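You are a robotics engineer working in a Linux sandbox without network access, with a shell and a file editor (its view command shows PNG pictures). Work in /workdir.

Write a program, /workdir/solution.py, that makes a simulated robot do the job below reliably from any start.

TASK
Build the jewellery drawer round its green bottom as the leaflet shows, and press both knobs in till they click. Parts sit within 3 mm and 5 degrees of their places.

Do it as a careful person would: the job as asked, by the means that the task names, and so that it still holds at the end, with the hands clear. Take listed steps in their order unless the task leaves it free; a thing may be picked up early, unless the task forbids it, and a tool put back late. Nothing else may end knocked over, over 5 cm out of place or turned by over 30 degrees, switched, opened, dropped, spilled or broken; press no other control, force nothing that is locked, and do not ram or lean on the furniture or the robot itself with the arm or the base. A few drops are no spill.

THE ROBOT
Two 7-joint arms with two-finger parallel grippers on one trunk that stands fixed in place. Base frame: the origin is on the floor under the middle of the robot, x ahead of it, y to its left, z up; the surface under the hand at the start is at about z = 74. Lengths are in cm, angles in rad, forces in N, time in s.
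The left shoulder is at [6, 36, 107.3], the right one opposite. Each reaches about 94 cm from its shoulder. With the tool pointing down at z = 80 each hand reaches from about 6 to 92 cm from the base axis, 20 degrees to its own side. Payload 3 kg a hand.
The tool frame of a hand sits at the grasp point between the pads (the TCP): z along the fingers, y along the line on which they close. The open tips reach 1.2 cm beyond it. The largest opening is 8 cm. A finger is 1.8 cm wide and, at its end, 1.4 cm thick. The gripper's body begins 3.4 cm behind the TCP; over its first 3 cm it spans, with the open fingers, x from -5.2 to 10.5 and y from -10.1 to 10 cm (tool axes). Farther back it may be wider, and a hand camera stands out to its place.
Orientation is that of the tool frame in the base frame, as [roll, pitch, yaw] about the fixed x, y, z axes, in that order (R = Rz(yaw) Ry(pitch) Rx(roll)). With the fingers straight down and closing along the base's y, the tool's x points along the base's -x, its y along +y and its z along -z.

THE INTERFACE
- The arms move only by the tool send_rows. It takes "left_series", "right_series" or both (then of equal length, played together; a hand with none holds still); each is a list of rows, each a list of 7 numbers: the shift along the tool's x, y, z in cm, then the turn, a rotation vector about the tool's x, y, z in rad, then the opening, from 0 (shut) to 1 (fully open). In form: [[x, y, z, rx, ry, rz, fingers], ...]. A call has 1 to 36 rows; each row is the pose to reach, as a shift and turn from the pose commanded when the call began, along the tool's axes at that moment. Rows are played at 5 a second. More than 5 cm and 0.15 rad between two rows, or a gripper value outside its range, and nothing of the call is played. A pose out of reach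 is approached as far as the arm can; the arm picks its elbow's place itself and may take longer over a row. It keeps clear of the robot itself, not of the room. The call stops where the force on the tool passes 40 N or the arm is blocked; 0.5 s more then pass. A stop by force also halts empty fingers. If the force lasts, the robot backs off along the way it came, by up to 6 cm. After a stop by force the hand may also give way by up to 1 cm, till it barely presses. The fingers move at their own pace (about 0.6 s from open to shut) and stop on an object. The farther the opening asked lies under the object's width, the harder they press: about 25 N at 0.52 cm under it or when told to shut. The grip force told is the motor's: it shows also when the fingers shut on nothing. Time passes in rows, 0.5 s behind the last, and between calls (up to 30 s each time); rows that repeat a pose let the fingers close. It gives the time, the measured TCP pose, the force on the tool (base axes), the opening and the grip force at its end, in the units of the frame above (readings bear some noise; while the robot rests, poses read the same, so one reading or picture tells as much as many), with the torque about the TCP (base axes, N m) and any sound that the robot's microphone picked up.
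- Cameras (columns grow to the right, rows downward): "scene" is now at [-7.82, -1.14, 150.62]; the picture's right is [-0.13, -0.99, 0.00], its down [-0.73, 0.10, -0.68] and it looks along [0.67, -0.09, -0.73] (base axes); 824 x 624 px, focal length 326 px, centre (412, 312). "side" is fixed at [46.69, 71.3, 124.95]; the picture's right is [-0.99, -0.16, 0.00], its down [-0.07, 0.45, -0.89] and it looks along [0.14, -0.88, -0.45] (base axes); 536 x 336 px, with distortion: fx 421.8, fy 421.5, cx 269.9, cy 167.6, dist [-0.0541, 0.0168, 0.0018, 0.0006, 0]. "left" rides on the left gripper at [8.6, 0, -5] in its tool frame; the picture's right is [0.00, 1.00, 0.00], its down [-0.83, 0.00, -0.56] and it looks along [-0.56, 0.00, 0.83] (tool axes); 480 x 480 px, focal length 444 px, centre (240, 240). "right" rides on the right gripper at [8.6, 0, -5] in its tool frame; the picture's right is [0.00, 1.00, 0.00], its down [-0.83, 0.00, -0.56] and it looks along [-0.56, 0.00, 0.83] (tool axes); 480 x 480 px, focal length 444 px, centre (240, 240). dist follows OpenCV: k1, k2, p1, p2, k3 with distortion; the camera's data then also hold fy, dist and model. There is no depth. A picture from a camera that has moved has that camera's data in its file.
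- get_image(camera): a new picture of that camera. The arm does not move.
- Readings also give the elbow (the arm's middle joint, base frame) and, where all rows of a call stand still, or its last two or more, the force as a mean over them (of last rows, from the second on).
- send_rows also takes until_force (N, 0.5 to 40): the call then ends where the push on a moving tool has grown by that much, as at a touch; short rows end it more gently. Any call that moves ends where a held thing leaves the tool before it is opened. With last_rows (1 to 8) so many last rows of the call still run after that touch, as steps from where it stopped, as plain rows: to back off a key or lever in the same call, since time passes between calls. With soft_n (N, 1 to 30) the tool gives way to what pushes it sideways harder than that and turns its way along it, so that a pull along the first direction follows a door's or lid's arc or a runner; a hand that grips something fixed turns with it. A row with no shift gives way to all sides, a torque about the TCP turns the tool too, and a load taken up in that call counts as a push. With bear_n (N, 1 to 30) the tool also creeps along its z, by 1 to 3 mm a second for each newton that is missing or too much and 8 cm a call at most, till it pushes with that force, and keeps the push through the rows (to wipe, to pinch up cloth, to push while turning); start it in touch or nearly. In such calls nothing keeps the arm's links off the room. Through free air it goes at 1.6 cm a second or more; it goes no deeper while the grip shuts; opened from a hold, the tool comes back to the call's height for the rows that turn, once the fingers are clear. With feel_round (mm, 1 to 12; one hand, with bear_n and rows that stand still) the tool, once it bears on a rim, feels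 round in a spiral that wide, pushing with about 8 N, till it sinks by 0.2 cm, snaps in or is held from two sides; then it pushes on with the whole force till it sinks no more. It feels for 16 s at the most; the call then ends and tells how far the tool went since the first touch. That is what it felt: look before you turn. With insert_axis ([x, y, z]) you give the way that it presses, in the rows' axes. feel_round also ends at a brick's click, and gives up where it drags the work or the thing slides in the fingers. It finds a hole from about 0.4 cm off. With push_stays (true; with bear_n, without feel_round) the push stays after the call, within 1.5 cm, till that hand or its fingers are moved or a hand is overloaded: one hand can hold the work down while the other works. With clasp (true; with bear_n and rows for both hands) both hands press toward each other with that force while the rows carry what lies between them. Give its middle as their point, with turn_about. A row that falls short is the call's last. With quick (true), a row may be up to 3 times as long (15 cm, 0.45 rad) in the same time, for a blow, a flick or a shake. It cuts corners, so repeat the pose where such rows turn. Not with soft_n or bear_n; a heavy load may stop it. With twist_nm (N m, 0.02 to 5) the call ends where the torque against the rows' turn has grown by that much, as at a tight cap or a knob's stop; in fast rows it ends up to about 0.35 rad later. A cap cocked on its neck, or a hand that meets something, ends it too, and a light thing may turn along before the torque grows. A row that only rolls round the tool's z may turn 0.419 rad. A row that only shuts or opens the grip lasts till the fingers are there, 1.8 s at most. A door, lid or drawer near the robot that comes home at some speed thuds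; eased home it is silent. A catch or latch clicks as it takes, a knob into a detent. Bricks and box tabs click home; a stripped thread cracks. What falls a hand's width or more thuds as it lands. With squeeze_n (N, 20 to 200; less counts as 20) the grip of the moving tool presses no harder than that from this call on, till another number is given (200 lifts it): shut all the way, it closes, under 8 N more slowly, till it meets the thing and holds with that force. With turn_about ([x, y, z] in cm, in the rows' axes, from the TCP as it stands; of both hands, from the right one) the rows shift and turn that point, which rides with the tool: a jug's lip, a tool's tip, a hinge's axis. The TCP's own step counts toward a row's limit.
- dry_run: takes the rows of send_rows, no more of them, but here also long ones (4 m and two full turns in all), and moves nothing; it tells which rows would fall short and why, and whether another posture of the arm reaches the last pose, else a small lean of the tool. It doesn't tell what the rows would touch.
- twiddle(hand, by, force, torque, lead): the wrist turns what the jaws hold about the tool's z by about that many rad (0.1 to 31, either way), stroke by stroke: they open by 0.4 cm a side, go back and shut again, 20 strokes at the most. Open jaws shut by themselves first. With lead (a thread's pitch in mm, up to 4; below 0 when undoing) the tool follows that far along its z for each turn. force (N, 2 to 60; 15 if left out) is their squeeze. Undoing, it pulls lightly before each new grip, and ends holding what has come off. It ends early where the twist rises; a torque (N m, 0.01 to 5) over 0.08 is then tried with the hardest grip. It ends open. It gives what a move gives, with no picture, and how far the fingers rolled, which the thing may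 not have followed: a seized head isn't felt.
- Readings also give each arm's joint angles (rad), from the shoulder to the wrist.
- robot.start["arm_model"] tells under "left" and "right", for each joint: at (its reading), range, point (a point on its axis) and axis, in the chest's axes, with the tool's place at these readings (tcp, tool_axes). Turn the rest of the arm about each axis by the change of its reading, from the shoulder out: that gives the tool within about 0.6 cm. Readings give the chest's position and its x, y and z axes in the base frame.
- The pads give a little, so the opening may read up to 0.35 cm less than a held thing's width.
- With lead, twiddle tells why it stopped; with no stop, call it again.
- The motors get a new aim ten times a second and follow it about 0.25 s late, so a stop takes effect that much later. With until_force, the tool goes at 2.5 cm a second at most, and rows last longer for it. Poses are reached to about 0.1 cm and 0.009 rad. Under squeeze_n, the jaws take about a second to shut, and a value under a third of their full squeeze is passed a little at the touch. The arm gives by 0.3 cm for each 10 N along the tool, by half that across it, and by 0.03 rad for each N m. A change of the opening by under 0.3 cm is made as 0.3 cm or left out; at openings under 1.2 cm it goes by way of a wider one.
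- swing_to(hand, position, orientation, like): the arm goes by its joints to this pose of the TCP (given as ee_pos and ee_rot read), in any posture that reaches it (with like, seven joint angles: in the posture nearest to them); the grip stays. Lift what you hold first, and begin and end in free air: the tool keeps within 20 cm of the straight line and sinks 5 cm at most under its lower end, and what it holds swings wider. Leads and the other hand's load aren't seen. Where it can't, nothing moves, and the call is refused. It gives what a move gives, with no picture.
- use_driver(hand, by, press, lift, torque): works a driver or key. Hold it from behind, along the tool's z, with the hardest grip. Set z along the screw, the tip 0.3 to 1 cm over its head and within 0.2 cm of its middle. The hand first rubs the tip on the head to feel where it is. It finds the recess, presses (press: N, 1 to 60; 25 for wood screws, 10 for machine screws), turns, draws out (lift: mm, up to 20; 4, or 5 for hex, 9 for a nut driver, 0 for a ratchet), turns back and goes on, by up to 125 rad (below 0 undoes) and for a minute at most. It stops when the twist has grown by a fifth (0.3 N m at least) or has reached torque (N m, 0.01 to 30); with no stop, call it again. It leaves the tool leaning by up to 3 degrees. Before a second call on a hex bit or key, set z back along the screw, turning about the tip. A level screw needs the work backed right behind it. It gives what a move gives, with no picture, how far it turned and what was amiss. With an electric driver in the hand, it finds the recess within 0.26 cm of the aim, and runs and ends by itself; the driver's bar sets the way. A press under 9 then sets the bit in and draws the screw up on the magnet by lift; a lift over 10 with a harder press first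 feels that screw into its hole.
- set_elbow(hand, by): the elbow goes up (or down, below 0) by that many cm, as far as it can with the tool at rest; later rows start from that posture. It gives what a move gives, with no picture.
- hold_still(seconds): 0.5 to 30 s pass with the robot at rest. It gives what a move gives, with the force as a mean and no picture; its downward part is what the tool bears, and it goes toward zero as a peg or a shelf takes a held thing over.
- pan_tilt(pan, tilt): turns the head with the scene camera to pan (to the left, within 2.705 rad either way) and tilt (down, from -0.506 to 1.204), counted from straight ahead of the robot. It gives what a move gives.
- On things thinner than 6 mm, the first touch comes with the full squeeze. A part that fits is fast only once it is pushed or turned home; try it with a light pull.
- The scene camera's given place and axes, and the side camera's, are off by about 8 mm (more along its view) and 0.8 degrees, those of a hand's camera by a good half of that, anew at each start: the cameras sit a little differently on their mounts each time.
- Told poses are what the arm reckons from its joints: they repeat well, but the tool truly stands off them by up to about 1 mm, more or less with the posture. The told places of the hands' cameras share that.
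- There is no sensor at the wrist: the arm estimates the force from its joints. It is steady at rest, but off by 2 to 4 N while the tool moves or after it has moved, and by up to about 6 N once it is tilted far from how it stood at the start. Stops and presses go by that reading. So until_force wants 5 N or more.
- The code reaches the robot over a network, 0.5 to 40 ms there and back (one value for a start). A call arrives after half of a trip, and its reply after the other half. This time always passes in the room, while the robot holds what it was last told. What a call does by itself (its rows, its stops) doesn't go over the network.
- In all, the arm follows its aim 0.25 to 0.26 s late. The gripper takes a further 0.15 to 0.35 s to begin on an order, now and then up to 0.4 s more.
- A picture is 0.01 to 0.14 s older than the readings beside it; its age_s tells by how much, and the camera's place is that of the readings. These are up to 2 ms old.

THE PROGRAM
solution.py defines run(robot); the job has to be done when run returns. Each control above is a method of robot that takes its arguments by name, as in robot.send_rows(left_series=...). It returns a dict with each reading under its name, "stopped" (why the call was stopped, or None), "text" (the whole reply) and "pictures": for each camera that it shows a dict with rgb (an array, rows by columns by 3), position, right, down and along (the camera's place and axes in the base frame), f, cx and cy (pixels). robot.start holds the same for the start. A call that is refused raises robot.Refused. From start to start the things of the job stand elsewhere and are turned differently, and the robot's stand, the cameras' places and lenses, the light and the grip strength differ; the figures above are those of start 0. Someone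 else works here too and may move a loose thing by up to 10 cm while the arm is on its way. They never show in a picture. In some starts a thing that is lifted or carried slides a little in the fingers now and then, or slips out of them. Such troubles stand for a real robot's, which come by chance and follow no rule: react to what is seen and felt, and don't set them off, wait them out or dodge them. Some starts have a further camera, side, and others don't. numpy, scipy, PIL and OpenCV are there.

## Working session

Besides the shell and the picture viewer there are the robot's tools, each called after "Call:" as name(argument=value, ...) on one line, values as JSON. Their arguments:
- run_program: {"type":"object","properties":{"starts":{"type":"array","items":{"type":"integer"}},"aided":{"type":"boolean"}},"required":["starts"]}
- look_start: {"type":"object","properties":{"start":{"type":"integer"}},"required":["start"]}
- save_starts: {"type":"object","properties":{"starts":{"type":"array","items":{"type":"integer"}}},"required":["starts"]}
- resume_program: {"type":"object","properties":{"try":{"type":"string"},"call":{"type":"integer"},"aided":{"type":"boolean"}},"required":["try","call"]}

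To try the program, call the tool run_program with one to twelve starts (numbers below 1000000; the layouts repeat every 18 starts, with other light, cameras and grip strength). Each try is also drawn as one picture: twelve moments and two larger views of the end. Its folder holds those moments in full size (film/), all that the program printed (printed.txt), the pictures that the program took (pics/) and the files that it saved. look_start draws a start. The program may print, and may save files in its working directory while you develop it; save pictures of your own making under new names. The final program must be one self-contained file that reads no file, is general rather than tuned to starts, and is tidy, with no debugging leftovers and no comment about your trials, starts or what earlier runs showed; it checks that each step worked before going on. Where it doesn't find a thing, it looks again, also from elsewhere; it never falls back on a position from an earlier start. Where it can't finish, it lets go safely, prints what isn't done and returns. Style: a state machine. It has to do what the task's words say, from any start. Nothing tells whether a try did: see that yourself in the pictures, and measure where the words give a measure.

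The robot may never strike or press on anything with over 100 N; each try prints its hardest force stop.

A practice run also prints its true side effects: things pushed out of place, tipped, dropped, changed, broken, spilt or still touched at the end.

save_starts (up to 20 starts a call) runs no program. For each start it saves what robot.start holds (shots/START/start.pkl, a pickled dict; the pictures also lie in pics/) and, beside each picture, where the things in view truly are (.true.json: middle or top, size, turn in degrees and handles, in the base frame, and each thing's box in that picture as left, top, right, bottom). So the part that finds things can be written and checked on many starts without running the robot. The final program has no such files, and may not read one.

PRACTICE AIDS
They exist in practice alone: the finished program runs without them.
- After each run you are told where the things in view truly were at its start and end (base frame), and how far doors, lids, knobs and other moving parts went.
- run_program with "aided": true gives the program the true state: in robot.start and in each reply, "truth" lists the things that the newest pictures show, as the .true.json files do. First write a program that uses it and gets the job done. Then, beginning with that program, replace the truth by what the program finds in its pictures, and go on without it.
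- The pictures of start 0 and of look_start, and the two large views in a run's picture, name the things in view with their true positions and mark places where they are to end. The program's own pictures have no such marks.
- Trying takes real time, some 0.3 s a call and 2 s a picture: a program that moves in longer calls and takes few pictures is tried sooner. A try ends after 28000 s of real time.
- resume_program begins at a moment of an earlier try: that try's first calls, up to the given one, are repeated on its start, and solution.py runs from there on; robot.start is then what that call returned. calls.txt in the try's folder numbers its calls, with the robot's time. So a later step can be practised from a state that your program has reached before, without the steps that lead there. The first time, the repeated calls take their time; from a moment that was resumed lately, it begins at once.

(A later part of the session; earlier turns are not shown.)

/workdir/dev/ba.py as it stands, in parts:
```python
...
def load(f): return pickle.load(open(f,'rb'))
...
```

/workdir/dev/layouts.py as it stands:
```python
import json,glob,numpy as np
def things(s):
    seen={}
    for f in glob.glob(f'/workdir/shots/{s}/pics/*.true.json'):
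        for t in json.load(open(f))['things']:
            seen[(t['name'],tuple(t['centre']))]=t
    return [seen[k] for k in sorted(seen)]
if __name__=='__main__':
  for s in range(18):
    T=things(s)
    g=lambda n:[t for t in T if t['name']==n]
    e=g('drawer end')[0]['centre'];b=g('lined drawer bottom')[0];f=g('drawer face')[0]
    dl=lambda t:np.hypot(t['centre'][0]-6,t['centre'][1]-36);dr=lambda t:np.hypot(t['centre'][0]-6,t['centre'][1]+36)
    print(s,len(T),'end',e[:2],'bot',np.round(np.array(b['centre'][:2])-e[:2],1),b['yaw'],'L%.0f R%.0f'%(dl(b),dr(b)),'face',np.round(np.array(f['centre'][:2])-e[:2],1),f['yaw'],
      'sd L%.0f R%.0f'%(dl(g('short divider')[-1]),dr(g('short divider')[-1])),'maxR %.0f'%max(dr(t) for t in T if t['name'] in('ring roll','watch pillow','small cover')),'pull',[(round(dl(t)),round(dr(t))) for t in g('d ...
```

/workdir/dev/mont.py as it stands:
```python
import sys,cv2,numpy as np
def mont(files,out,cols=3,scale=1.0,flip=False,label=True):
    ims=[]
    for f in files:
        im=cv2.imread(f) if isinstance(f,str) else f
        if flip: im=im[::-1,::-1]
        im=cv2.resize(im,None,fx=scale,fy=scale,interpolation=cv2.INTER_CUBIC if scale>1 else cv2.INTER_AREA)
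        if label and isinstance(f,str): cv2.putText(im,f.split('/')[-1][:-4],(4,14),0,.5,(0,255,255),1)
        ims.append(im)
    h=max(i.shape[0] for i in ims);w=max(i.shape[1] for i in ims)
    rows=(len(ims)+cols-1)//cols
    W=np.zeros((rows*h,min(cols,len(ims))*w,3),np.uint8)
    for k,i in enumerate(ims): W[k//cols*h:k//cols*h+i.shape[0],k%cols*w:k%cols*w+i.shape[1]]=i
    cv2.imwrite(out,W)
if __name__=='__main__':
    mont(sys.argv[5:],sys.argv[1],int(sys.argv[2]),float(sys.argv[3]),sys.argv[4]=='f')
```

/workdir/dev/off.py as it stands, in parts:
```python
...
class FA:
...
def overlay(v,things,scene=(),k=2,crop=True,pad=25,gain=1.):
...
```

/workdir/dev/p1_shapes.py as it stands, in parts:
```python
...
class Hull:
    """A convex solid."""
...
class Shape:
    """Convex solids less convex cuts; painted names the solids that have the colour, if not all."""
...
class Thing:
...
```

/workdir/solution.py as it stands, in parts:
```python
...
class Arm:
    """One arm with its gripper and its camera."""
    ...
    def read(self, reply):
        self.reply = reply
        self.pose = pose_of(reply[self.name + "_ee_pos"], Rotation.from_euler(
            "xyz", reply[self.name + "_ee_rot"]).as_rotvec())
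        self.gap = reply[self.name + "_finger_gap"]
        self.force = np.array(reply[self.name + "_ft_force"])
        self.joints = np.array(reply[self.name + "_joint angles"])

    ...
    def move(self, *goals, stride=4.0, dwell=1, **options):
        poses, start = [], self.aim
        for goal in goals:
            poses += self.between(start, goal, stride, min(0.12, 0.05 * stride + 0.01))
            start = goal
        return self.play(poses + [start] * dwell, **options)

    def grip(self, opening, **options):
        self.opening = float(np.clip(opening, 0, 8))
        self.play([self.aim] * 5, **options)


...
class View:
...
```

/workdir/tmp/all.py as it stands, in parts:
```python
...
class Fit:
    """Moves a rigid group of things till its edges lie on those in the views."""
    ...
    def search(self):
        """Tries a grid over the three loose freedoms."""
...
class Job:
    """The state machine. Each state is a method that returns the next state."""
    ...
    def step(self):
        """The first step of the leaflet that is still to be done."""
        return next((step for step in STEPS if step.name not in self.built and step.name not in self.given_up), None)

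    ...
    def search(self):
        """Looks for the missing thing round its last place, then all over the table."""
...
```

```bash
cd /workdir && cat > dev/hook.py <<'E'

# ---- dev hook
import pickle, base64, time as _time, re as _re, traceback, builtins
np.set_printoptions(precision=3, suppress=True, linewidth=170)
class Logged:
    def __init__(s, r): s.r = r; s.start = r.start; s.n = RESUME['n'] if RESUME else 0; s.truth = {}; s.clock = 0
    def __getattr__(s, name):
        f = getattr(s.r, name)
        def call(**k):
            out = f(**k); s.n += 1; s.clock = out.get('clock', s.clock)
            if name == 'get_image': s.truth = out.get('truth') or []
            else:
                h = 'left' if 'left_series' in k or k.get('hand') == 'left' else 'right'
                rows = k.get(h + '_series', [])
                snd = ' '.join(l for l in out['text'].split('\n') if _re.search('sound|heard|click|thud|slid|left the|microph', l))
                LOG.write('  #%d t%.0f %s %s n%d %s p%s F%s gap%.2f %s %s\n' % (s.n, s.clock, name[:5], h[0], len(rows), {a: b for a, b in k.items() if 'series' not in a} or '',
                    np.round(out.get(h + '_ee_pos', 0), 2), np.round(out.get(h + '_ft_force', 0), 1), out.get(h + '_finger_gap', 0), out['stopped'] or '', snd)); LOG.flush()
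            return out
        return call
LOG = open('log.txt', 'w'); ROB = [None]
def print(*a):
    t = '[%d t%.0f] ' % (ROB[0].n, ROB[0].clock) + ' '.join(map(str, a)); builtins.print(t); LOG.write(t + '\n')
_fit = Fit.__init__; FITS = []; STATE = ['']
def _dump_things(ts): return [(t.kind, t.pose, t.shape.solids[0].corners if t.kind == 'rack' else None) for t in ts]
def _load_things(ds): return [Thing(k, p, None if c is None else Shape([Hull(c)])) for k, p, c in ds]
_view = View.__init__
def _v(s, picture, arm):
    _view(s, picture, arm); s.n = ROB[0].n
    VIEWS[s.n] = dict(tool=s.tool, told=s.told, gap=arm.gap, hand=arm.name, f=s.focal, cx=picture['cx'], cy=picture['cy'], truth=ROB[0].truth, correction=arm.correction)
    cv2.imwrite('v%04d.png' % s.n, s.rgb[..., ::-1])
View.__init__ = _v; VIEWS = {}
def _f(s, things, views, spread, scene=()):
    _fit(s, things, views, spread, scene)
    if STATE[0] in ('survey', 'search'): return
    d = (s.spread @ s.amounts)
    LOG.write('  fit%d %s views %s sup %.2f n %d shift %s turn %s\n' % (len(FITS), [t.kind for t in things] if len(things) < 3 else len(things), [v.n for v in views], s.support, s.count, d[:3].round(2), d[3:].round(3)))
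    FITS.append(dict(things=_dump_things(things), start=s.start, views=[v.n for v in views], spread=spread, loads=[_dump_things([v.load]) if v.load is not v.fingers else None for v in views],
                     scene=_dump_things([t for t in scene if t not in things]), state=STATE[0]))
Fit.__init__ = _f
def snapshot(J):
    return dict(n=ROB[0].n, fixed=_dump_things(J.fixed), loose=_dump_things(J.loose), built=dict(zip(J.built, _dump_things(J.built.values()))), mat=J.mat.corners,
                plain={k: v for k, v in vars(J).items() if k in ('site', 'clicked', 'given_up', 'troubles')},
                arms=[{k: v for k, v in vars(a).items() if k not in ('robot', 'reply')} for a in J.arms])
def restore(robot):
    d = RESUME; J = Job.__new__(Job); A = Arm.__init__
    Arm.__init__ = lambda s, r, n: None
    J.__init__(robot); Arm.__init__ = A
    for a, v in zip(J.arms, d['arms']): vars(a).update(v); a.robot = robot
    J.fixed, J.loose = _load_things(d['fixed']), _load_things(d['loose']); J.built = dict(zip(d['built'], _load_things(d['built'].values())))
    J.mat = Hull(d['mat']); vars(J).update(d['plain']); return J
def run(robot):
    robot = ROB[0] = Logged(robot); SN = {}
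    J = restore(robot) if RESUME else Job(robot)
    def wrap_state(name):
        f = getattr(Job, name)
        def g(s):
            STATE[0] = name
            LOG.write('== %s #%d %s\n' % (name, robot.n, (J.move.thing.kind, J.move.arm.name, J.move.seat.step and J.move.seat.step.name, 'lean %.2f' % np.arccos(-(J.move.thing.pose @ J.move.grip.tool)[2, 2].clip(-1, 1)), J.move.grip.opening) if name == 'pick' else ''))
            if name in ('plan', 'make_room'):
                SN[robot.n] = snapshot(J); SN[robot.n]['state'] = name
                if STOP and J.step and J.step.name == STOP: return None
            return f(s)
        g.__name__ = name; setattr(Job, name, g)
    for name in Job.STATES if hasattr(Job, 'STATES') else 'survey search make_room slide_bottom plan pick place let_go check finish'.split(): wrap_state(name)
    if RESUME: J.survey = getattr(J, RESUME['state'])
    try: J.run()
    except Exception: print(traceback.format_exc())
    finally:
        pickle.dump(dict(views=VIEWS, fits=FITS, snaps=SN), open('debug.pkl', 'wb')); print('calls', robot.n, 'cpu %.0f' % _time.process_time()); LOG.close()
E
cat > dev/build.py <<'E'
#!/usr/bin/env python3
# build.py [final] [stop=NAME] [resume=RUNDIR:CALL]
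import sys,glob,pickle,base64
src=''.join(open(f).read() for f in sorted(glob.glob('/workdir/dev/p[0-9]_*.py')))
a=dict(x.split('=') if '=' in x else (x,1) for x in sys.argv[1:])
if 'final' not in a:
    r='None'
    if 'resume' in a:
        d,n=a['resume'].split(':');S=pickle.load(open(glob.glob(f'/workdir/runs/{d}*/debug.pkl')[0],'rb'))['snaps'];r=S[int(n)]
        r="__import__('pickle').loads(__import__('base64').b64decode(%r))"%base64.b64encode(pickle.dumps(r))
    src+='\nRESUME=%s\nSTOP=%r\n'%(r,a.get('stop'))+open('/workdir/dev/hook.py').read()
    if 'extra' in a: src+=open(a['extra']).read()
compile(src,'s','exec');open('/workdir/solution.py','w').write(src);print(len(src.split('\n')),'lines')
E
chmod +x dev/build.py; dev/build.py; ls runs | tail -3; head -5 runs/009_start0/calls.txt
```

```text
1731 lines
010_start29
010_start31
010_start33
1 1.3 s send_rows
2 2.4 s send_rows
3 5.1 s send_rows
4 5.1 s get_image
5 6.8 s send_rows
```

Call:
run_program(starts=[22], aided=true)

```text
start 22: the program ran to its end; ended at 601 s after 433 calls; force stops 0; side effects: none; picture: runs/011_start22/film.png
truly, at the start (base frame, cm): lined drawer bottom middle [63.1, 5.0, 74.2], turned 91.0 degrees; drawer face middle [46.1, 13.1, 76.5], turned -91.0 degrees; drawer end middle [41.2, 3.0, 76.8], turned -90.0 degrees; drawer side middle [63.3, 24.5, 76.8], turned -90.0 degrees; short divider middle [63.3, 33.0, 75.6], turned -90.0 degrees; drawer side middle [63.3, 20.0, 76.8], turned -90.0 degrees; short divider middle [63.3, 28.8, 75.6], turned -90.0 degrees; long divider middle [50.8, 27.5, 75.6], turned -90.0 degrees; ring roll middle [55.7, -13.9, 75.4], turned 16.0 degrees; ring roll middle [47.9, -7.1, 75.4], turned 25.0 degrees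; ring roll middle [76.0, -25.0, 75.4], turned 27.0 degrees; watch pillow middle [64.8, -32.6, 75.8], turned -132.0 degrees; small cover middle [46.3, -17.1, 74.5], turned -76.0 degrees; drawer pull middle [53.3, 30.4, 76.1], turned 4.0 degrees; small cover middle [66.6, -18.4, 74.5], turned 138.0 degrees; drawer pull middle [52.2, -1.9, 76.1], turned 90.0 degrees
truly, at the end (base frame, cm): lined drawer bottom middle [61.1, 4.9, 74.2], turned 92.0 degrees; drawer face middle [54.4, 4.7, 76.5], turned -89.0 degrees; drawer end middle [67.5, 5.0, 76.5], turned -89.0 degrees; drawer side middle [61.6, 14.7, 76.5], turned -88.0 degrees; short divider middle [61.3, 1.7, 75.7], turned -89.0 degrees; drawer side middle [62.1, -5.0, 76.5], turned -89.0 degrees; short divider middle [61.1, 8.1, 75.7], turned -89.0 degrees; long divider middle [61.2, 4.9, 75.7], turned -88.0 degrees; ring roll middle [57.8, 11.2, 75.9], turned 91.0 degrees; ring roll middle [59.7, 11.3, 75.9], turned 91.0 degrees; ring roll middle [56.0, 11.2, 75.9], turned 92.0 degrees; watch pillow middle [58.3, -1.5, 76.3], turned -89.0 degrees; small cover middle [46.3, -17.1, 74.5], turned -76.0 degrees; drawer pull middle [53.3, 30.4, 76.1], turned 4.0 degrees; small cover middle [66.6, -18.4, 74.5], turned 138.0 degrees; drawer pull middle [48.1, -2.0, 76.1], turned 89.0 degrees
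[113 t166] face: off [-0.02 -0.09 -0.01] turned 0.007 tilt [ 0.005 -0.01 ] support 0.79
[142 t206] left side: off [ 0.01  0.03 -0.07] turned -0.003 tilt [ 0.004 -0.003] support 0.76
[174 t248] right side: off [-0.01  0.02 -0.06] turned -0.001 tilt [ 0.003 -0.003] support 0.80
[208 t295] end: off [ 0.01 -0.03 -0.05] turned -0.001 tilt [-0.001 -0.019] support 0.78
[241 t337] long divider: off [-0.    0.08 -0.09] turned -0.004 tilt [-0.001 -0.001] support 0.92
[269 t377] left divider: off [0.05 0.13 0.08] turned -0.003 tilt [-0.002 -0.003] support 0.95
[300 t422] right divider: off [ 0.06  0.05 -0.11] turned 0.002 tilt [-0.001 -0.002] support 0.92
[331 t466] back roll: off [0.01 0.05 0.04] turned -0.004 tilt [ 0.028 -0.02 ] support 0.80
[365 t509] middle roll: off [-0.04  0.03  0.69] turned -0.014 tilt [-0.046  0.001] support 0.65
[401 t558] front roll: off [-0.01 -0.2  -0.12] turned -0.024 tilt [ 0.018 -0.002] support 0.78
[418 t580] the pillow has slid 0.15 cm in the fingers
[433 t601] pillow: off [-0.05  0.05 -0.12] turned -0.002 tilt [-0.    -0.014] support 0.65
[433 t601] plan: there is no free spot for the cover
[433 t601] plan: there is no free spot for the cover
[433 t601] plan: there is no free spot for the cover
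[433 t601] plan: there is no free spot for the cover
[433 t601] plan: there is no free spot for the cover
[433 t601] plan: there is no free spot for the cover
[433 t601] plan: there is no free spot for the cover
[433 t601] plan: there is no free spot for the cover
[433 t601] calls 433 cpu 327
```

View /workdir/runs/011_start22/film.png

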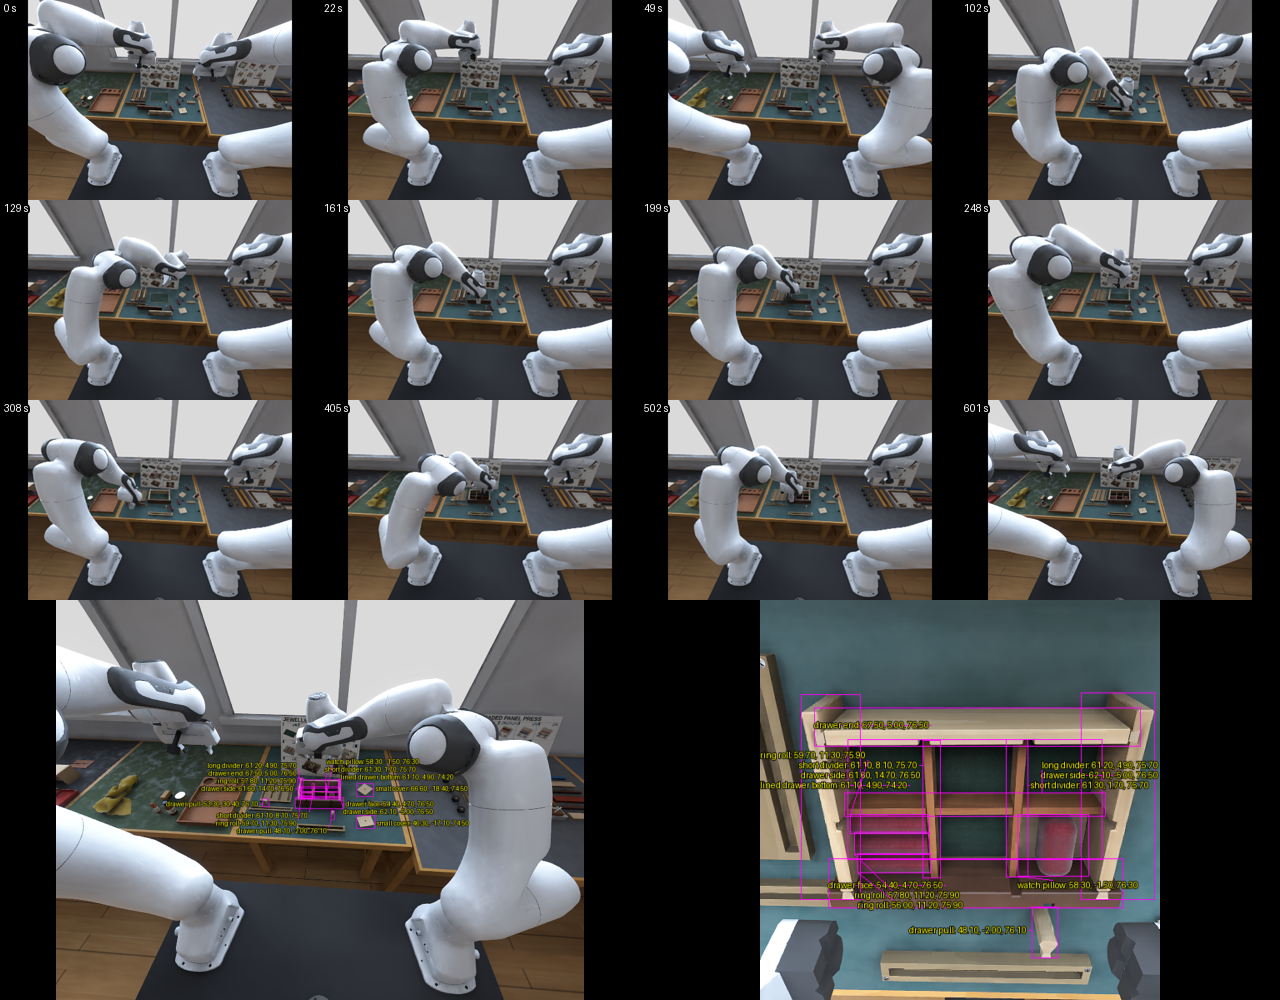

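```bash
cd /workdir; ls runs/011_start22 | head -5; du -sh runs/011_start22; sed -n '/== pick #8/,/== plan #113/p' runs/011_start22/log.txt | cut -c1-190 | head -70; grep -n "^==" runs/011_start22/log.txt | head -20
```

```text
calls.txt
debug.pkl
film
film.png
log.txt
58M	runs/011_start22
== pick #84 ('face', 'left', 'face', 'lean 0.01', 3.0)
  #85 t134 send_ l n7  p[46.15 13.13 87.4 ] F[-0.4  0.2  0.7] gap8.00  
  fit13 ['face'] views [86] sup 0.76 n 184 shift [-0.04  0.05  0.07] turn [-0.002  0.     0.001]
  #87 t136 send_ l n8  p[46.12 13.21 81.7 ] F[-1.   1.1  1. ] gap2.96  
  fit14 ['face'] views [86, 88] sup 0.80 n 299 shift [-0.   -0.01 -0.01] turn [-0.001  0.     0.   ]
  #89 t138 send_ l n3  p[46.09 13.2  80.65] F[-0.8  0.2  1.7] gap2.96  
  #90 t138 send_ l n2  p[46.09 13.1  80.65] F[0.  1.  1.9] gap2.96  
  #91 t141 send_ l n9 {'until_force': 8} p[46.04 13.12 78.48] F[-0.8  0.2  2.6] gap2.96  
  #92 t143 send_ l n6 {'squeeze_n': 60} p[46.05 13.13 78.49] F[-1.4  0.2  2.1] gap1.59  
  fit15 ['face'] views [93] sup 0.77 n 68 shift [-0.05 -0.05 -0.05] turn [-0.001 -0.     0.   ]
  fit16 ['face'] views [93] sup 0.89 n 67 shift [-0.01  0.08  0.02] turn [ 0.011 -0.     0.001]
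  fit17 ['face'] views [93] sup 0.89 n 67 shift [-0.01  0.1   0.01] turn [ 0.015 -0.     0.001]
  #94 t144 send_ l n4  p[46.1  13.14 79.63] F[-0.9 -0.3 -1. ] gap1.59  
== place #94 
  #95 t145 send_ l n4  p[46.01 13.14 85.25] F[ 0.2  0.  -1.7] gap1.59  
  #96 t147 send_ l n4  p[54.2   5.05 85.17] F[-1.1  1.1  1.3] gap1.59  
  #97 t148 send_ l n3  p[54.18  5.05 84.43] F[-0.4  1.1  1.7] gap1.59  
  fit18 ['face'] views [98] sup 0.90 n 67 shift [0.   0.07 0.05] turn [-0.001  0.     0.   ]
  fit19 ['face'] views [98] sup 0.89 n 67 shift [ 0.    0.11 -0.01] turn [0.011 0.    0.   ]
  fit20 ['bottom'] views [98] sup 0.95 n 89 shift [ 0.   -0.01 -0.  ] turn [ 0.    -0.    -0.001]
  #99 t150 send_ l n8  p[54.17  5.01 80.37] F[-1.3  0.5  1.8] gap1.59  
  fit21 ['face'] views [100] sup 0.88 n 69 shift [0.02 0.1  0.02] turn [ 0.01   0.001 -0.001]
  fit22 ['face'] views [100] sup 0.89 n 67 shift [0.02 0.13 0.01] turn [ 0.016  0.001 -0.001]
  fit23 ['bottom'] views [98, 100] sup 0.94 n 137 shift [-0.    0.09  0.07] turn [-0.    -0.    -0.001]
  #101 t151 send_ l n2  p[54.15  5.14 79.92] F[-0.7 -1.   0.6] gap1.59  
  #102 t152 send_ l n2  p[54.15  5.14 79.94] F[-0.8 -0.9  0.5] gap1.59  
  #103 t153 send_ l n2  p[54.26  5.01 79.89] F[-2.5  0.5 -0.1] gap1.59  
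  #104 t154 send_ l n2  p[54.19  5.1  79.9 ] F[-1.3  0.2  0. ] gap1.59  
  #105 t155 send_ l n6 {'until_force': 7} p[54.22  5.1  79.02] F[-0.9  0.6  1.7] gap1.59  
  #106 t157 send_ l n6 {'until_force': 7} p[54.43  5.08 78.51] F[-1.5  0.2  1.6] gap1.59 stopped in row 6 (left hand): the force on the tool changed by as much as was asked; the commanded po
== let_go #106 
  #107 t159 send_ l n6  p[54.43  5.07 78.51] F[-1.7  0.3  2.4] gap2.08  
  #108 t161 send_ l n5  p[54.44  5.05 80.95] F[-0.7  0.1  1.5] gap2.08  
== check #108 
  #109 t162 send_ l n2  p[54.42  5.08 83.74] F[-0.6  0.8  0.6] gap8.00  
  #110 t164 send_ l n7  p[61.17  1.66 94.58] F[-1.6  0.2  0.6] gap8.00  
  #112 t166 send_ l n6  p[61.   10.02 94.17] F[-2.   0.3  1.1] gap8.00  
  fit24 ['bottom'] views [111, 113] sup 0.93 n 987 shift [ 0.02 -0.03 -0.06] turn [ 0.002 -0.001 -0.   ]
  fit25 ['bottom'] views [111, 113] sup 0.93 n 991 shift [-0. -0.  0.] turn [ 0. -0.  0.]
  fit26 ['face'] views [111, 113] sup 0.79 n 926 shift [-0.05  0.   -0.07] turn [-0.005  0.01   0.006]
[113 t166] face: off [-0.02 -0.09 -0.01] turned 0.007 tilt [ 0.005 -0.01 ] support 0.79
== plan #113 
1:== survey #0 
26:== make_room #44 
27:== pick #44 ('pull', 'left', None, 'lean 0.00', 3.4)
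39:== place #53 
55:== let_go #66 
58:== make_room #68 
59:== slide_bottom #68 
76:== plan #84 
77:== pick #84 ('face', 'left', 'face', 'lean 0.01', 3.0)
90:== place #94 
107:== let_go #106 
110:== check #108 
118:== plan #113 
119:== pick #113 ('left side', 'left', 'left side', 'lean 0.00', 2.4)
131:== place #122 
149:== let_go #135 
152:== check #137 
161:== plan #142 
162:== pick #142 ('right side', 'left', 'right side', 'lean 0.00', 2.4)
177:== place #154 
```

```bash
cd /workdir && cat > dev/dbg.py <<'E'
exec(open('/workdir/dev/off.py').read())
def things_of(ds): return [Thing(k,p,None if c is None else Shape([Hull(c)])) for k,p,c in ds]
class Run:
    def __init__(s,pre):
        s.dir=glob.glob(f'/workdir/runs/{pre}*')[0];d=pickle.load(open(s.dir+'/debug.pkl','rb'));s.V,s.F,s.S=d['views'],d['fits'],d['snaps'];s.arms={n:FA(n) for n in('left','right')}
    def view(s,n):
        d=s.V[n];a=s.arms[d['hand']];a.pose=d['tool'];a.gap=d['gap']
        if n>44 or not np.allclose(d['correction'],np.eye(4)): a.correction=d['correction']
        T=d['told'];return View(dict(rgb=cv2.imread(s.dir+'/v%04d.png'%n)[...,::-1],f=d['f'],cx=d['cx'],cy=d['cy'],position=T[:3,3],right=T[:3,0],down=T[:3,1],along=T[:3,2]),a)
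    def fit(s,k):
        f=s.F[k];V=[s.view(n) for n in f['views']]
        for v,l in zip(V,f['loads']):
            if l: v.load=things_of(l)[0]
        return things_of(f['things']),V,things_of(f['scene']),f
    def show(s,k,crop=480,gain=1.3,**o):
        T,V,S,f=s.fit(k);return [overlay(v,T,S,crop=crop,gain=gain,**o) for v in V]
    def raw(s,n,gain=1.3): return (255*(cv2.imread(s.dir+'/v%04d.png'%n)/255.)**(1/gain)).astype(np.uint8)
def sheet(ims,cols=3,f='/workdir/tmp/a.png'):
    h=max(i.shape[0] for i in ims);w=max(i.shape[1] for i in ims);ims=[cv2.copyMakeBorder(i,0,h-i.shape[0]+2,0,w-i.shape[1]+2,cv2.BORDER_CONSTANT) for i in ims]
    ims+=[ims[0]*0]*(-len(ims)%cols);cv2.imwrite(f,np.vstack([np.hstack(ims[i:i+cols]) for i in range(0,len(ims),cols)]))
E
sed -n '/== plan #331/,/== plan #401/p' runs/011_start22/log.txt | grep -v "fit.*\(side\|divider\|face\|end\)" | cut -c1-150; python3 - <<'E'
import pickle
d=pickle.load(open('/workdir/runs/011_start22/debug.pkl','rb'))
for n in (331,365,401):
    print(n,[(t['name'],t.get('centre')) for t in d['views'][n]['truth'] if 'roll' in t['name']])
print(d['views'][331]['truth'][0])
E
```

```text
== plan #331 
== pick #331 ('roll', 'left', 'middle roll', 'lean 0.00', 3.2)
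  #332 t469 send_ l n13  p[ 55.47 -13.96  85.52] F[-1.2  0.   0.6] gap7.96  
  fit148 ['roll'] views [333] sup 0.79 n 140 shift [0.06 0.08 0.08] turn [ 0.    -0.001 -0.001]
  #334 t471 send_ l n8  p[ 55.56 -13.88  79.85] F[-0.3  0.7  2.1] gap3.17  
  fit149 ['roll'] views [333, 335] sup 0.77 n 280 shift [0.01 0.02 0.06] turn [ 0.001 -0.002  0.   ]
  #336 t472 send_ l n3  p[ 55.5  -13.88  78.91] F[-1.2  1.   1.8] gap3.17  
  #337 t473 send_ l n2  p[ 55.62 -13.85  78.87] F[-2.1  0.8  1.3] gap3.17  
  #338 t474 send_ l n2  p[ 55.73 -13.98  78.9 ] F[-1.4  0.7  0.8] gap3.17  
  #339 t475 send_ l n2  p[ 55.73 -13.98  78.89] F[-1.3  0.7  0.9] gap3.17  
  #340 t476 send_ l n2  p[ 55.69 -13.87  78.86] F[-1.3  0.6  1.2] gap3.17  
  #341 t477 send_ l n2  p[ 55.7  -13.87  78.87] F[-1.4  0.5  1. ] gap3.17  
  #342 t479 send_ l n9 {'until_force': 8} p[ 55.69 -13.87  76.69] F[-0.6  0.3  2.6] gap3.17  
  #343 t481 send_ l n6 {'squeeze_n': 25} p[ 55.7  -13.88  76.7 ] F[-0.3  0.2  2.9] gap1.72  
  fit150 ['roll'] views [344] sup 0.91 n 89 shift [-0.02  0.   -0.01] turn [-0.001  0.001 -0.   ]
  fit151 ['roll'] views [344] sup 0.92 n 91 shift [0.   0.   0.02] turn [-0.002  0.006 -0.   ]
  fit152 ['roll'] views [344] sup 0.92 n 91 shift [0.   0.   0.02] turn [-0.002  0.007 -0.   ]
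  #345 t483 send_ l n4  p[ 55.64 -13.86  77.91] F[-0.3  0.5 -0.8] gap1.72  
== place #345 
  #346 t484 send_ l n4  p[ 55.67 -13.92  83.24] F[-1.2  0.6 -1.2] gap1.72  
  #347 t487 send_ l n13  p[57.79 11.26 86.5 ] F[-0.5  0.5  0.7] gap1.72  
  fit153 ['roll'] views [348] sup 0.88 n 82 shift [-0.03  0.03  0.07] turn [-0.008 -0.     0.001]
  fit154 ['roll'] views [348] sup 0.88 n 84 shift [-0.02  0.05  0.09] turn [-0.012 -0.     0.001]
  fit155 9 views [348] sup 0.79 n 856 shift [-0.   -0.02  0.08] turn [-0.001  0.003 -0.   ]
  #349 t490 send_ l n8  p[57.83 11.2  82.55] F[-1.5  1.1  1.1] gap1.72  
  fit156 ['roll'] views [350] sup 0.93 n 86 shift [-0.05  0.06  0.06] turn [-0.008 -0.     0.001]
  fit157 ['roll'] views [350] sup 0.95 n 79 shift [-0.05  0.07  0.07] turn [-0.01  -0.     0.001]
  fit158 9 views [348, 350] sup 0.76 n 1380 shift [-0.    0.01  0.  ] turn [0.001 0.002 0.   ]
  #351 t490 send_ l n2  p[57.8  11.2  82.01] F[-1.5  1.1  1. ] gap1.72  
  #352 t491 send_ l n2  p[57.79 11.2  82.  ] F[-1.5  1.1  0.8] gap1.72  
  #353 t492 send_ l n2  p[57.89 11.32 82.01] F[-1.   0.2  1.3] gap1.72  
  #354 t493 send_ l n2  p[57.89 11.2  82.01] F[-0.8 -0.7  0.9] gap1.72  
  #355 t495 send_ l n6 {'until_force': 7} p[57.9  11.21 81.17] F[0.1 1.1 2.1] gap1.72  
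  #356 t497 send_ l n6 {'until_force': 7} p[57.88 11.35 80.28] F[-2.5  0.4  2.6] gap1.72  
  #357 t498 send_ l n6 {'until_force': 7} p[57.91 11.44 79.53] F[-1.7  0.9  1.5] gap1.72  
  #358 t500 send_ l n6 {'until_force': 7} p[57.8  11.44 78.65] F[-1.4  0.1  2.2] gap1.72  
== let_go #358 
  #359 t502 send_ l n6  p[57.8  11.44 78.65] F[-1.5  0.6  2.1] gap2.31  
  #360 t504 send_ l n5  p[57.82 11.44 81.15] F[-0.6  0.1  1. ] gap2.31  
== check #360 
  #361 t505 send_ l n2  p[57.83 11.41 83.74] F[ 0.   0.2 -0.3] gap7.98  
  #362 t507 send_ l n7  p[61.11  1.64 94.49] F[-1.1  0.9  0.9] gap7.98  
  #364 t509 send_ l n6  p[60.96  9.88 94.2 ] F[-0.8  0.   0.4] gap7.98  
  fit159 9 views [363, 365] sup 0.78 n 3153 shift [-0.03 -0.02 -0.08] turn [ 0.002 -0.009  0.002]
  fit167 ['roll'] views [363, 365] sup 0.76 n 131 shift [-0.    0.02  0.01] turn [ 0.    -0.    -0.011]
  fit168 ['roll'] views [363, 365] sup 0.65 n 139 shift [-0.02 -0.06  0.58] turn [ 0.046 -0.001 -0.012]
[365 t509] middle roll: off [-0.04  0.03  0.69] turned -0.014 tilt [-0.046  0.001] support 0.65
== plan #365 
== pick #365 ('roll', 'right', 'front roll', 'lean 0.00', 7.1)
  #366 t513 send_ l n15  p[ 52.08  49.95 106.01] F[-1.5  1.5  1.3] gap7.98  
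  #367 t517 send_ r n19  p[ 76.05 -25.09  86.22] F[ 0.1 -0.9 -0.2] gap8.00  
  fit169 ['roll'] views [368] sup 0.80 n 118 shift [-0.02  0.09 -0.02] turn [-0.001 -0.     0.004]
  #369 t519 send_ r n8  p[ 76.06 -25.07  80.44] F[-0.3  0.6  0.2] gap7.10  
  fit170 ['roll'] views [368, 370] sup 0.84 n 236 shift [ 0.    0.01 -0.01] turn [-0.001 -0.001 -0.   ]
  #371 t520 send_ r n3  p[ 76.08 -25.02  79.44] F[-0.1  0.9  0.1] gap7.10  
  #372 t521 send_ r n2  p[ 76.02 -24.95  79.4 ] F[-1.   1.2 -0.8] gap7.10  
  #373 t522 send_ r n2  p[ 76.03 -24.96  79.4 ] F[-0.9  1.3 -0.9] gap7.10  
  #374 t523 send_ r n2  p[ 75.93 -24.92  79.41] F[0.1 0.3 0. ] gap7.10  
  #375 t524 send_ r n2  p[ 75.91 -24.92  79.39] F[ 0.3  0.5 -0.6] gap7.10  
  #376 t525 send_ r n2  p[ 76.04 -25.    79.37] F[-0.2 -0.5  0.4] gap7.10  
  #377 t527 send_ r n9 {'until_force': 8} p[ 76.01 -24.96  77.17] F[-0.2  0.2  0.6] gap7.10  
  #378 t530 send_ r n6 {'squeeze_n': 25} p[ 76.01 -24.96  77.17] F[-0.3  0.2  0.6] gap5.60  
  fit171 ['roll'] views [379] sup 0.87 n 90 shift [-0.    0.02  0.  ] turn [-0.001  0.    -0.   ]
  fit172 ['roll'] views [379] sup 0.90 n 90 shift [-0.01  0.02 -0.02] turn [-0.026 -0.012 -0.   ]
  fit173 ['roll'] views [379] sup 0.90 n 90 shift [-0.02  0.03 -0.03] turn [-0.033 -0.016 -0.   ]
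  #380 t531 send_ r n4  p[ 75.99 -24.99  78.44] F[-0.3 -0.5  0. ] gap5.60  
== place #380 
  #381 t532 send_ r n4  p[ 76.   -25.02  83.97] F[-1.5 -0.4  0.7] gap5.60  
  #382 t537 send_ r n20  p[56.2  11.04 87.33] F[-1.4  0.6 -0.7] gap5.60  
  fit174 ['roll'] views [383] sup 0.89 n 88 shift [-0.    0.01  0.01] turn [ 0.    -0.026 -0.   ]
  fit175 ['roll'] views [383] sup 0.89 n 90 shift [-0.01  0.01  0.01] turn [ 0.    -0.032 -0.   ]
  fit176 10 views [383] sup 0.57 n 684 shift [-0.04  0.07 -0.09] turn [ 0.001  0.009 -0.001]
  #384 t539 send_ r n8  p[56.23 11.1  83.1 ] F[-0.3 -0.2  1.5] gap5.60  
  fit177 ['roll'] views [385] sup 0.91 n 88 shift [ 0.03 -0.02  0.06] turn [ 0.    -0.025 -0.   ]
  fit178 ['roll'] views [385] sup 0.91 n 90 shift [ 0.02 -0.02  0.05] turn [ 0.001 -0.031 -0.   ]
  fit179 10 views [383, 385] sup 0.59 n 1173 shift [ 0.01 -0.   -0.04] turn [-0.     0.008 -0.   ]
  #386 t540 send_ r n2  p[56.2  11.12 82.56] F[-1.3  0.3  1.2] gap5.60  
  #387 t541 send_ r n2  p[56.18 11.16 82.56] F[-0.5  1.3 -0.6] gap5.60  
  #388 t542 send_ r n2  p[56.19 11.16 82.57] F[-0.2  1.1 -0.9] gap5.60  
  #389 t543 send_ r n2  p[56.18 11.16 82.57] F[-0.3  1.1 -0.9] gap5.60  
  #390 t544 send_ r n2  p[56.17 11.26 82.59] F[-0.7  1.4  1.1] gap5.60  
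  #391 t545 send_ r n2  p[56.19 11.17 82.6 ] F[-0.9  1.7  1.4] gap5.60  
  #392 t546 send_ r n6 {'until_force': 7} p[56.16 11.17 81.76] F[ 0.   1.4 -0.3] gap5.60  
  #393 t548 send_ r n6 {'until_force': 7} p[56.02 11.32 80.92] F[-0.1  0.4 -0.3] gap5.60  
  #394 t550 send_ r n6 {'until_force': 7} p[56.02 11.42 80.19] F[-0.9 -0.8  1.1] gap5.60 stopped in row 6 (right hand): the force on the tool changed 
== let_go #394 
  #395 t552 send_ r n6  p[56.02 11.43 80.19] F[-0.6 -0.8  1.1] gap6.20  
  #396 t554 send_ r n5  p[55.98 11.39 82.65] F[-0.5  1.1 -0.2] gap6.20  
== check #396 
  #397 t555 send_ r n1  p[56.   11.4  83.76] F[-0.3  0.2 -0.2] gap8.00  
  #398 t557 send_ r n7  p[57.66  5.16 94.43] F[1.7 0.5 0.5] gap8.00  
  #400 t558 send_ r n6  p[65.99  5.34 94.01] F[ 0.   0.3 -0.4] gap8.00  
  fit180 10 views [399, 401] sup 0.70 n 3100 shift [0.06 0.05 0.01] turn [ 0.001 -0.017  0.   ]
  fit188 ['roll'] views [399, 401] sup 0.71 n 135 shift [-0.06 -0.01 -0.06] turn [ 0.    0.   -0.01]
  fit189 ['roll'] views [399, 401] sup 0.68 n 157 shift [-0.07 -0.04  0.01] turn [ 0.001 -0.     0.001]
  fit190 ['roll'] views [399, 401] sup 0.78 n 131 shift [-0.13  0.02 -0.14] turn [ 0.018 -0.002 -0.023]
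[401 t558] front roll: off [-0.01 -0.2  -0.12] turned -0.024 tilt [ 0.018 -0.002] support 0.78
== plan #401 
331 [('ring roll', [55.7, -13.9, 75.4]), ('ring roll', [59.8, 11.5, 75.9]), ('ring roll', [76.0, -25.0, 75.4])]
365 [('ring roll', [57.8, 11.4, 75.9]), ('ring roll', [59.8, 11.5, 75.9]), ('ring roll', [76.0, -25.0, 75.4])]
401 [('ring roll', [57.8, 11.4, 75.9]), ('ring roll', [59.8, 11.5, 75.9]), ('ring roll', [56.0, 11.4, 75.9])]
{'name': 'lined drawer bottom', 'centre': [61.1, 5.1, 74.2], 'size': [19.3, 12.5, 0.5], 'yaw': 91.0, 'tilt': 0, 'foot_top_z': [74.0, 74.5]}
```

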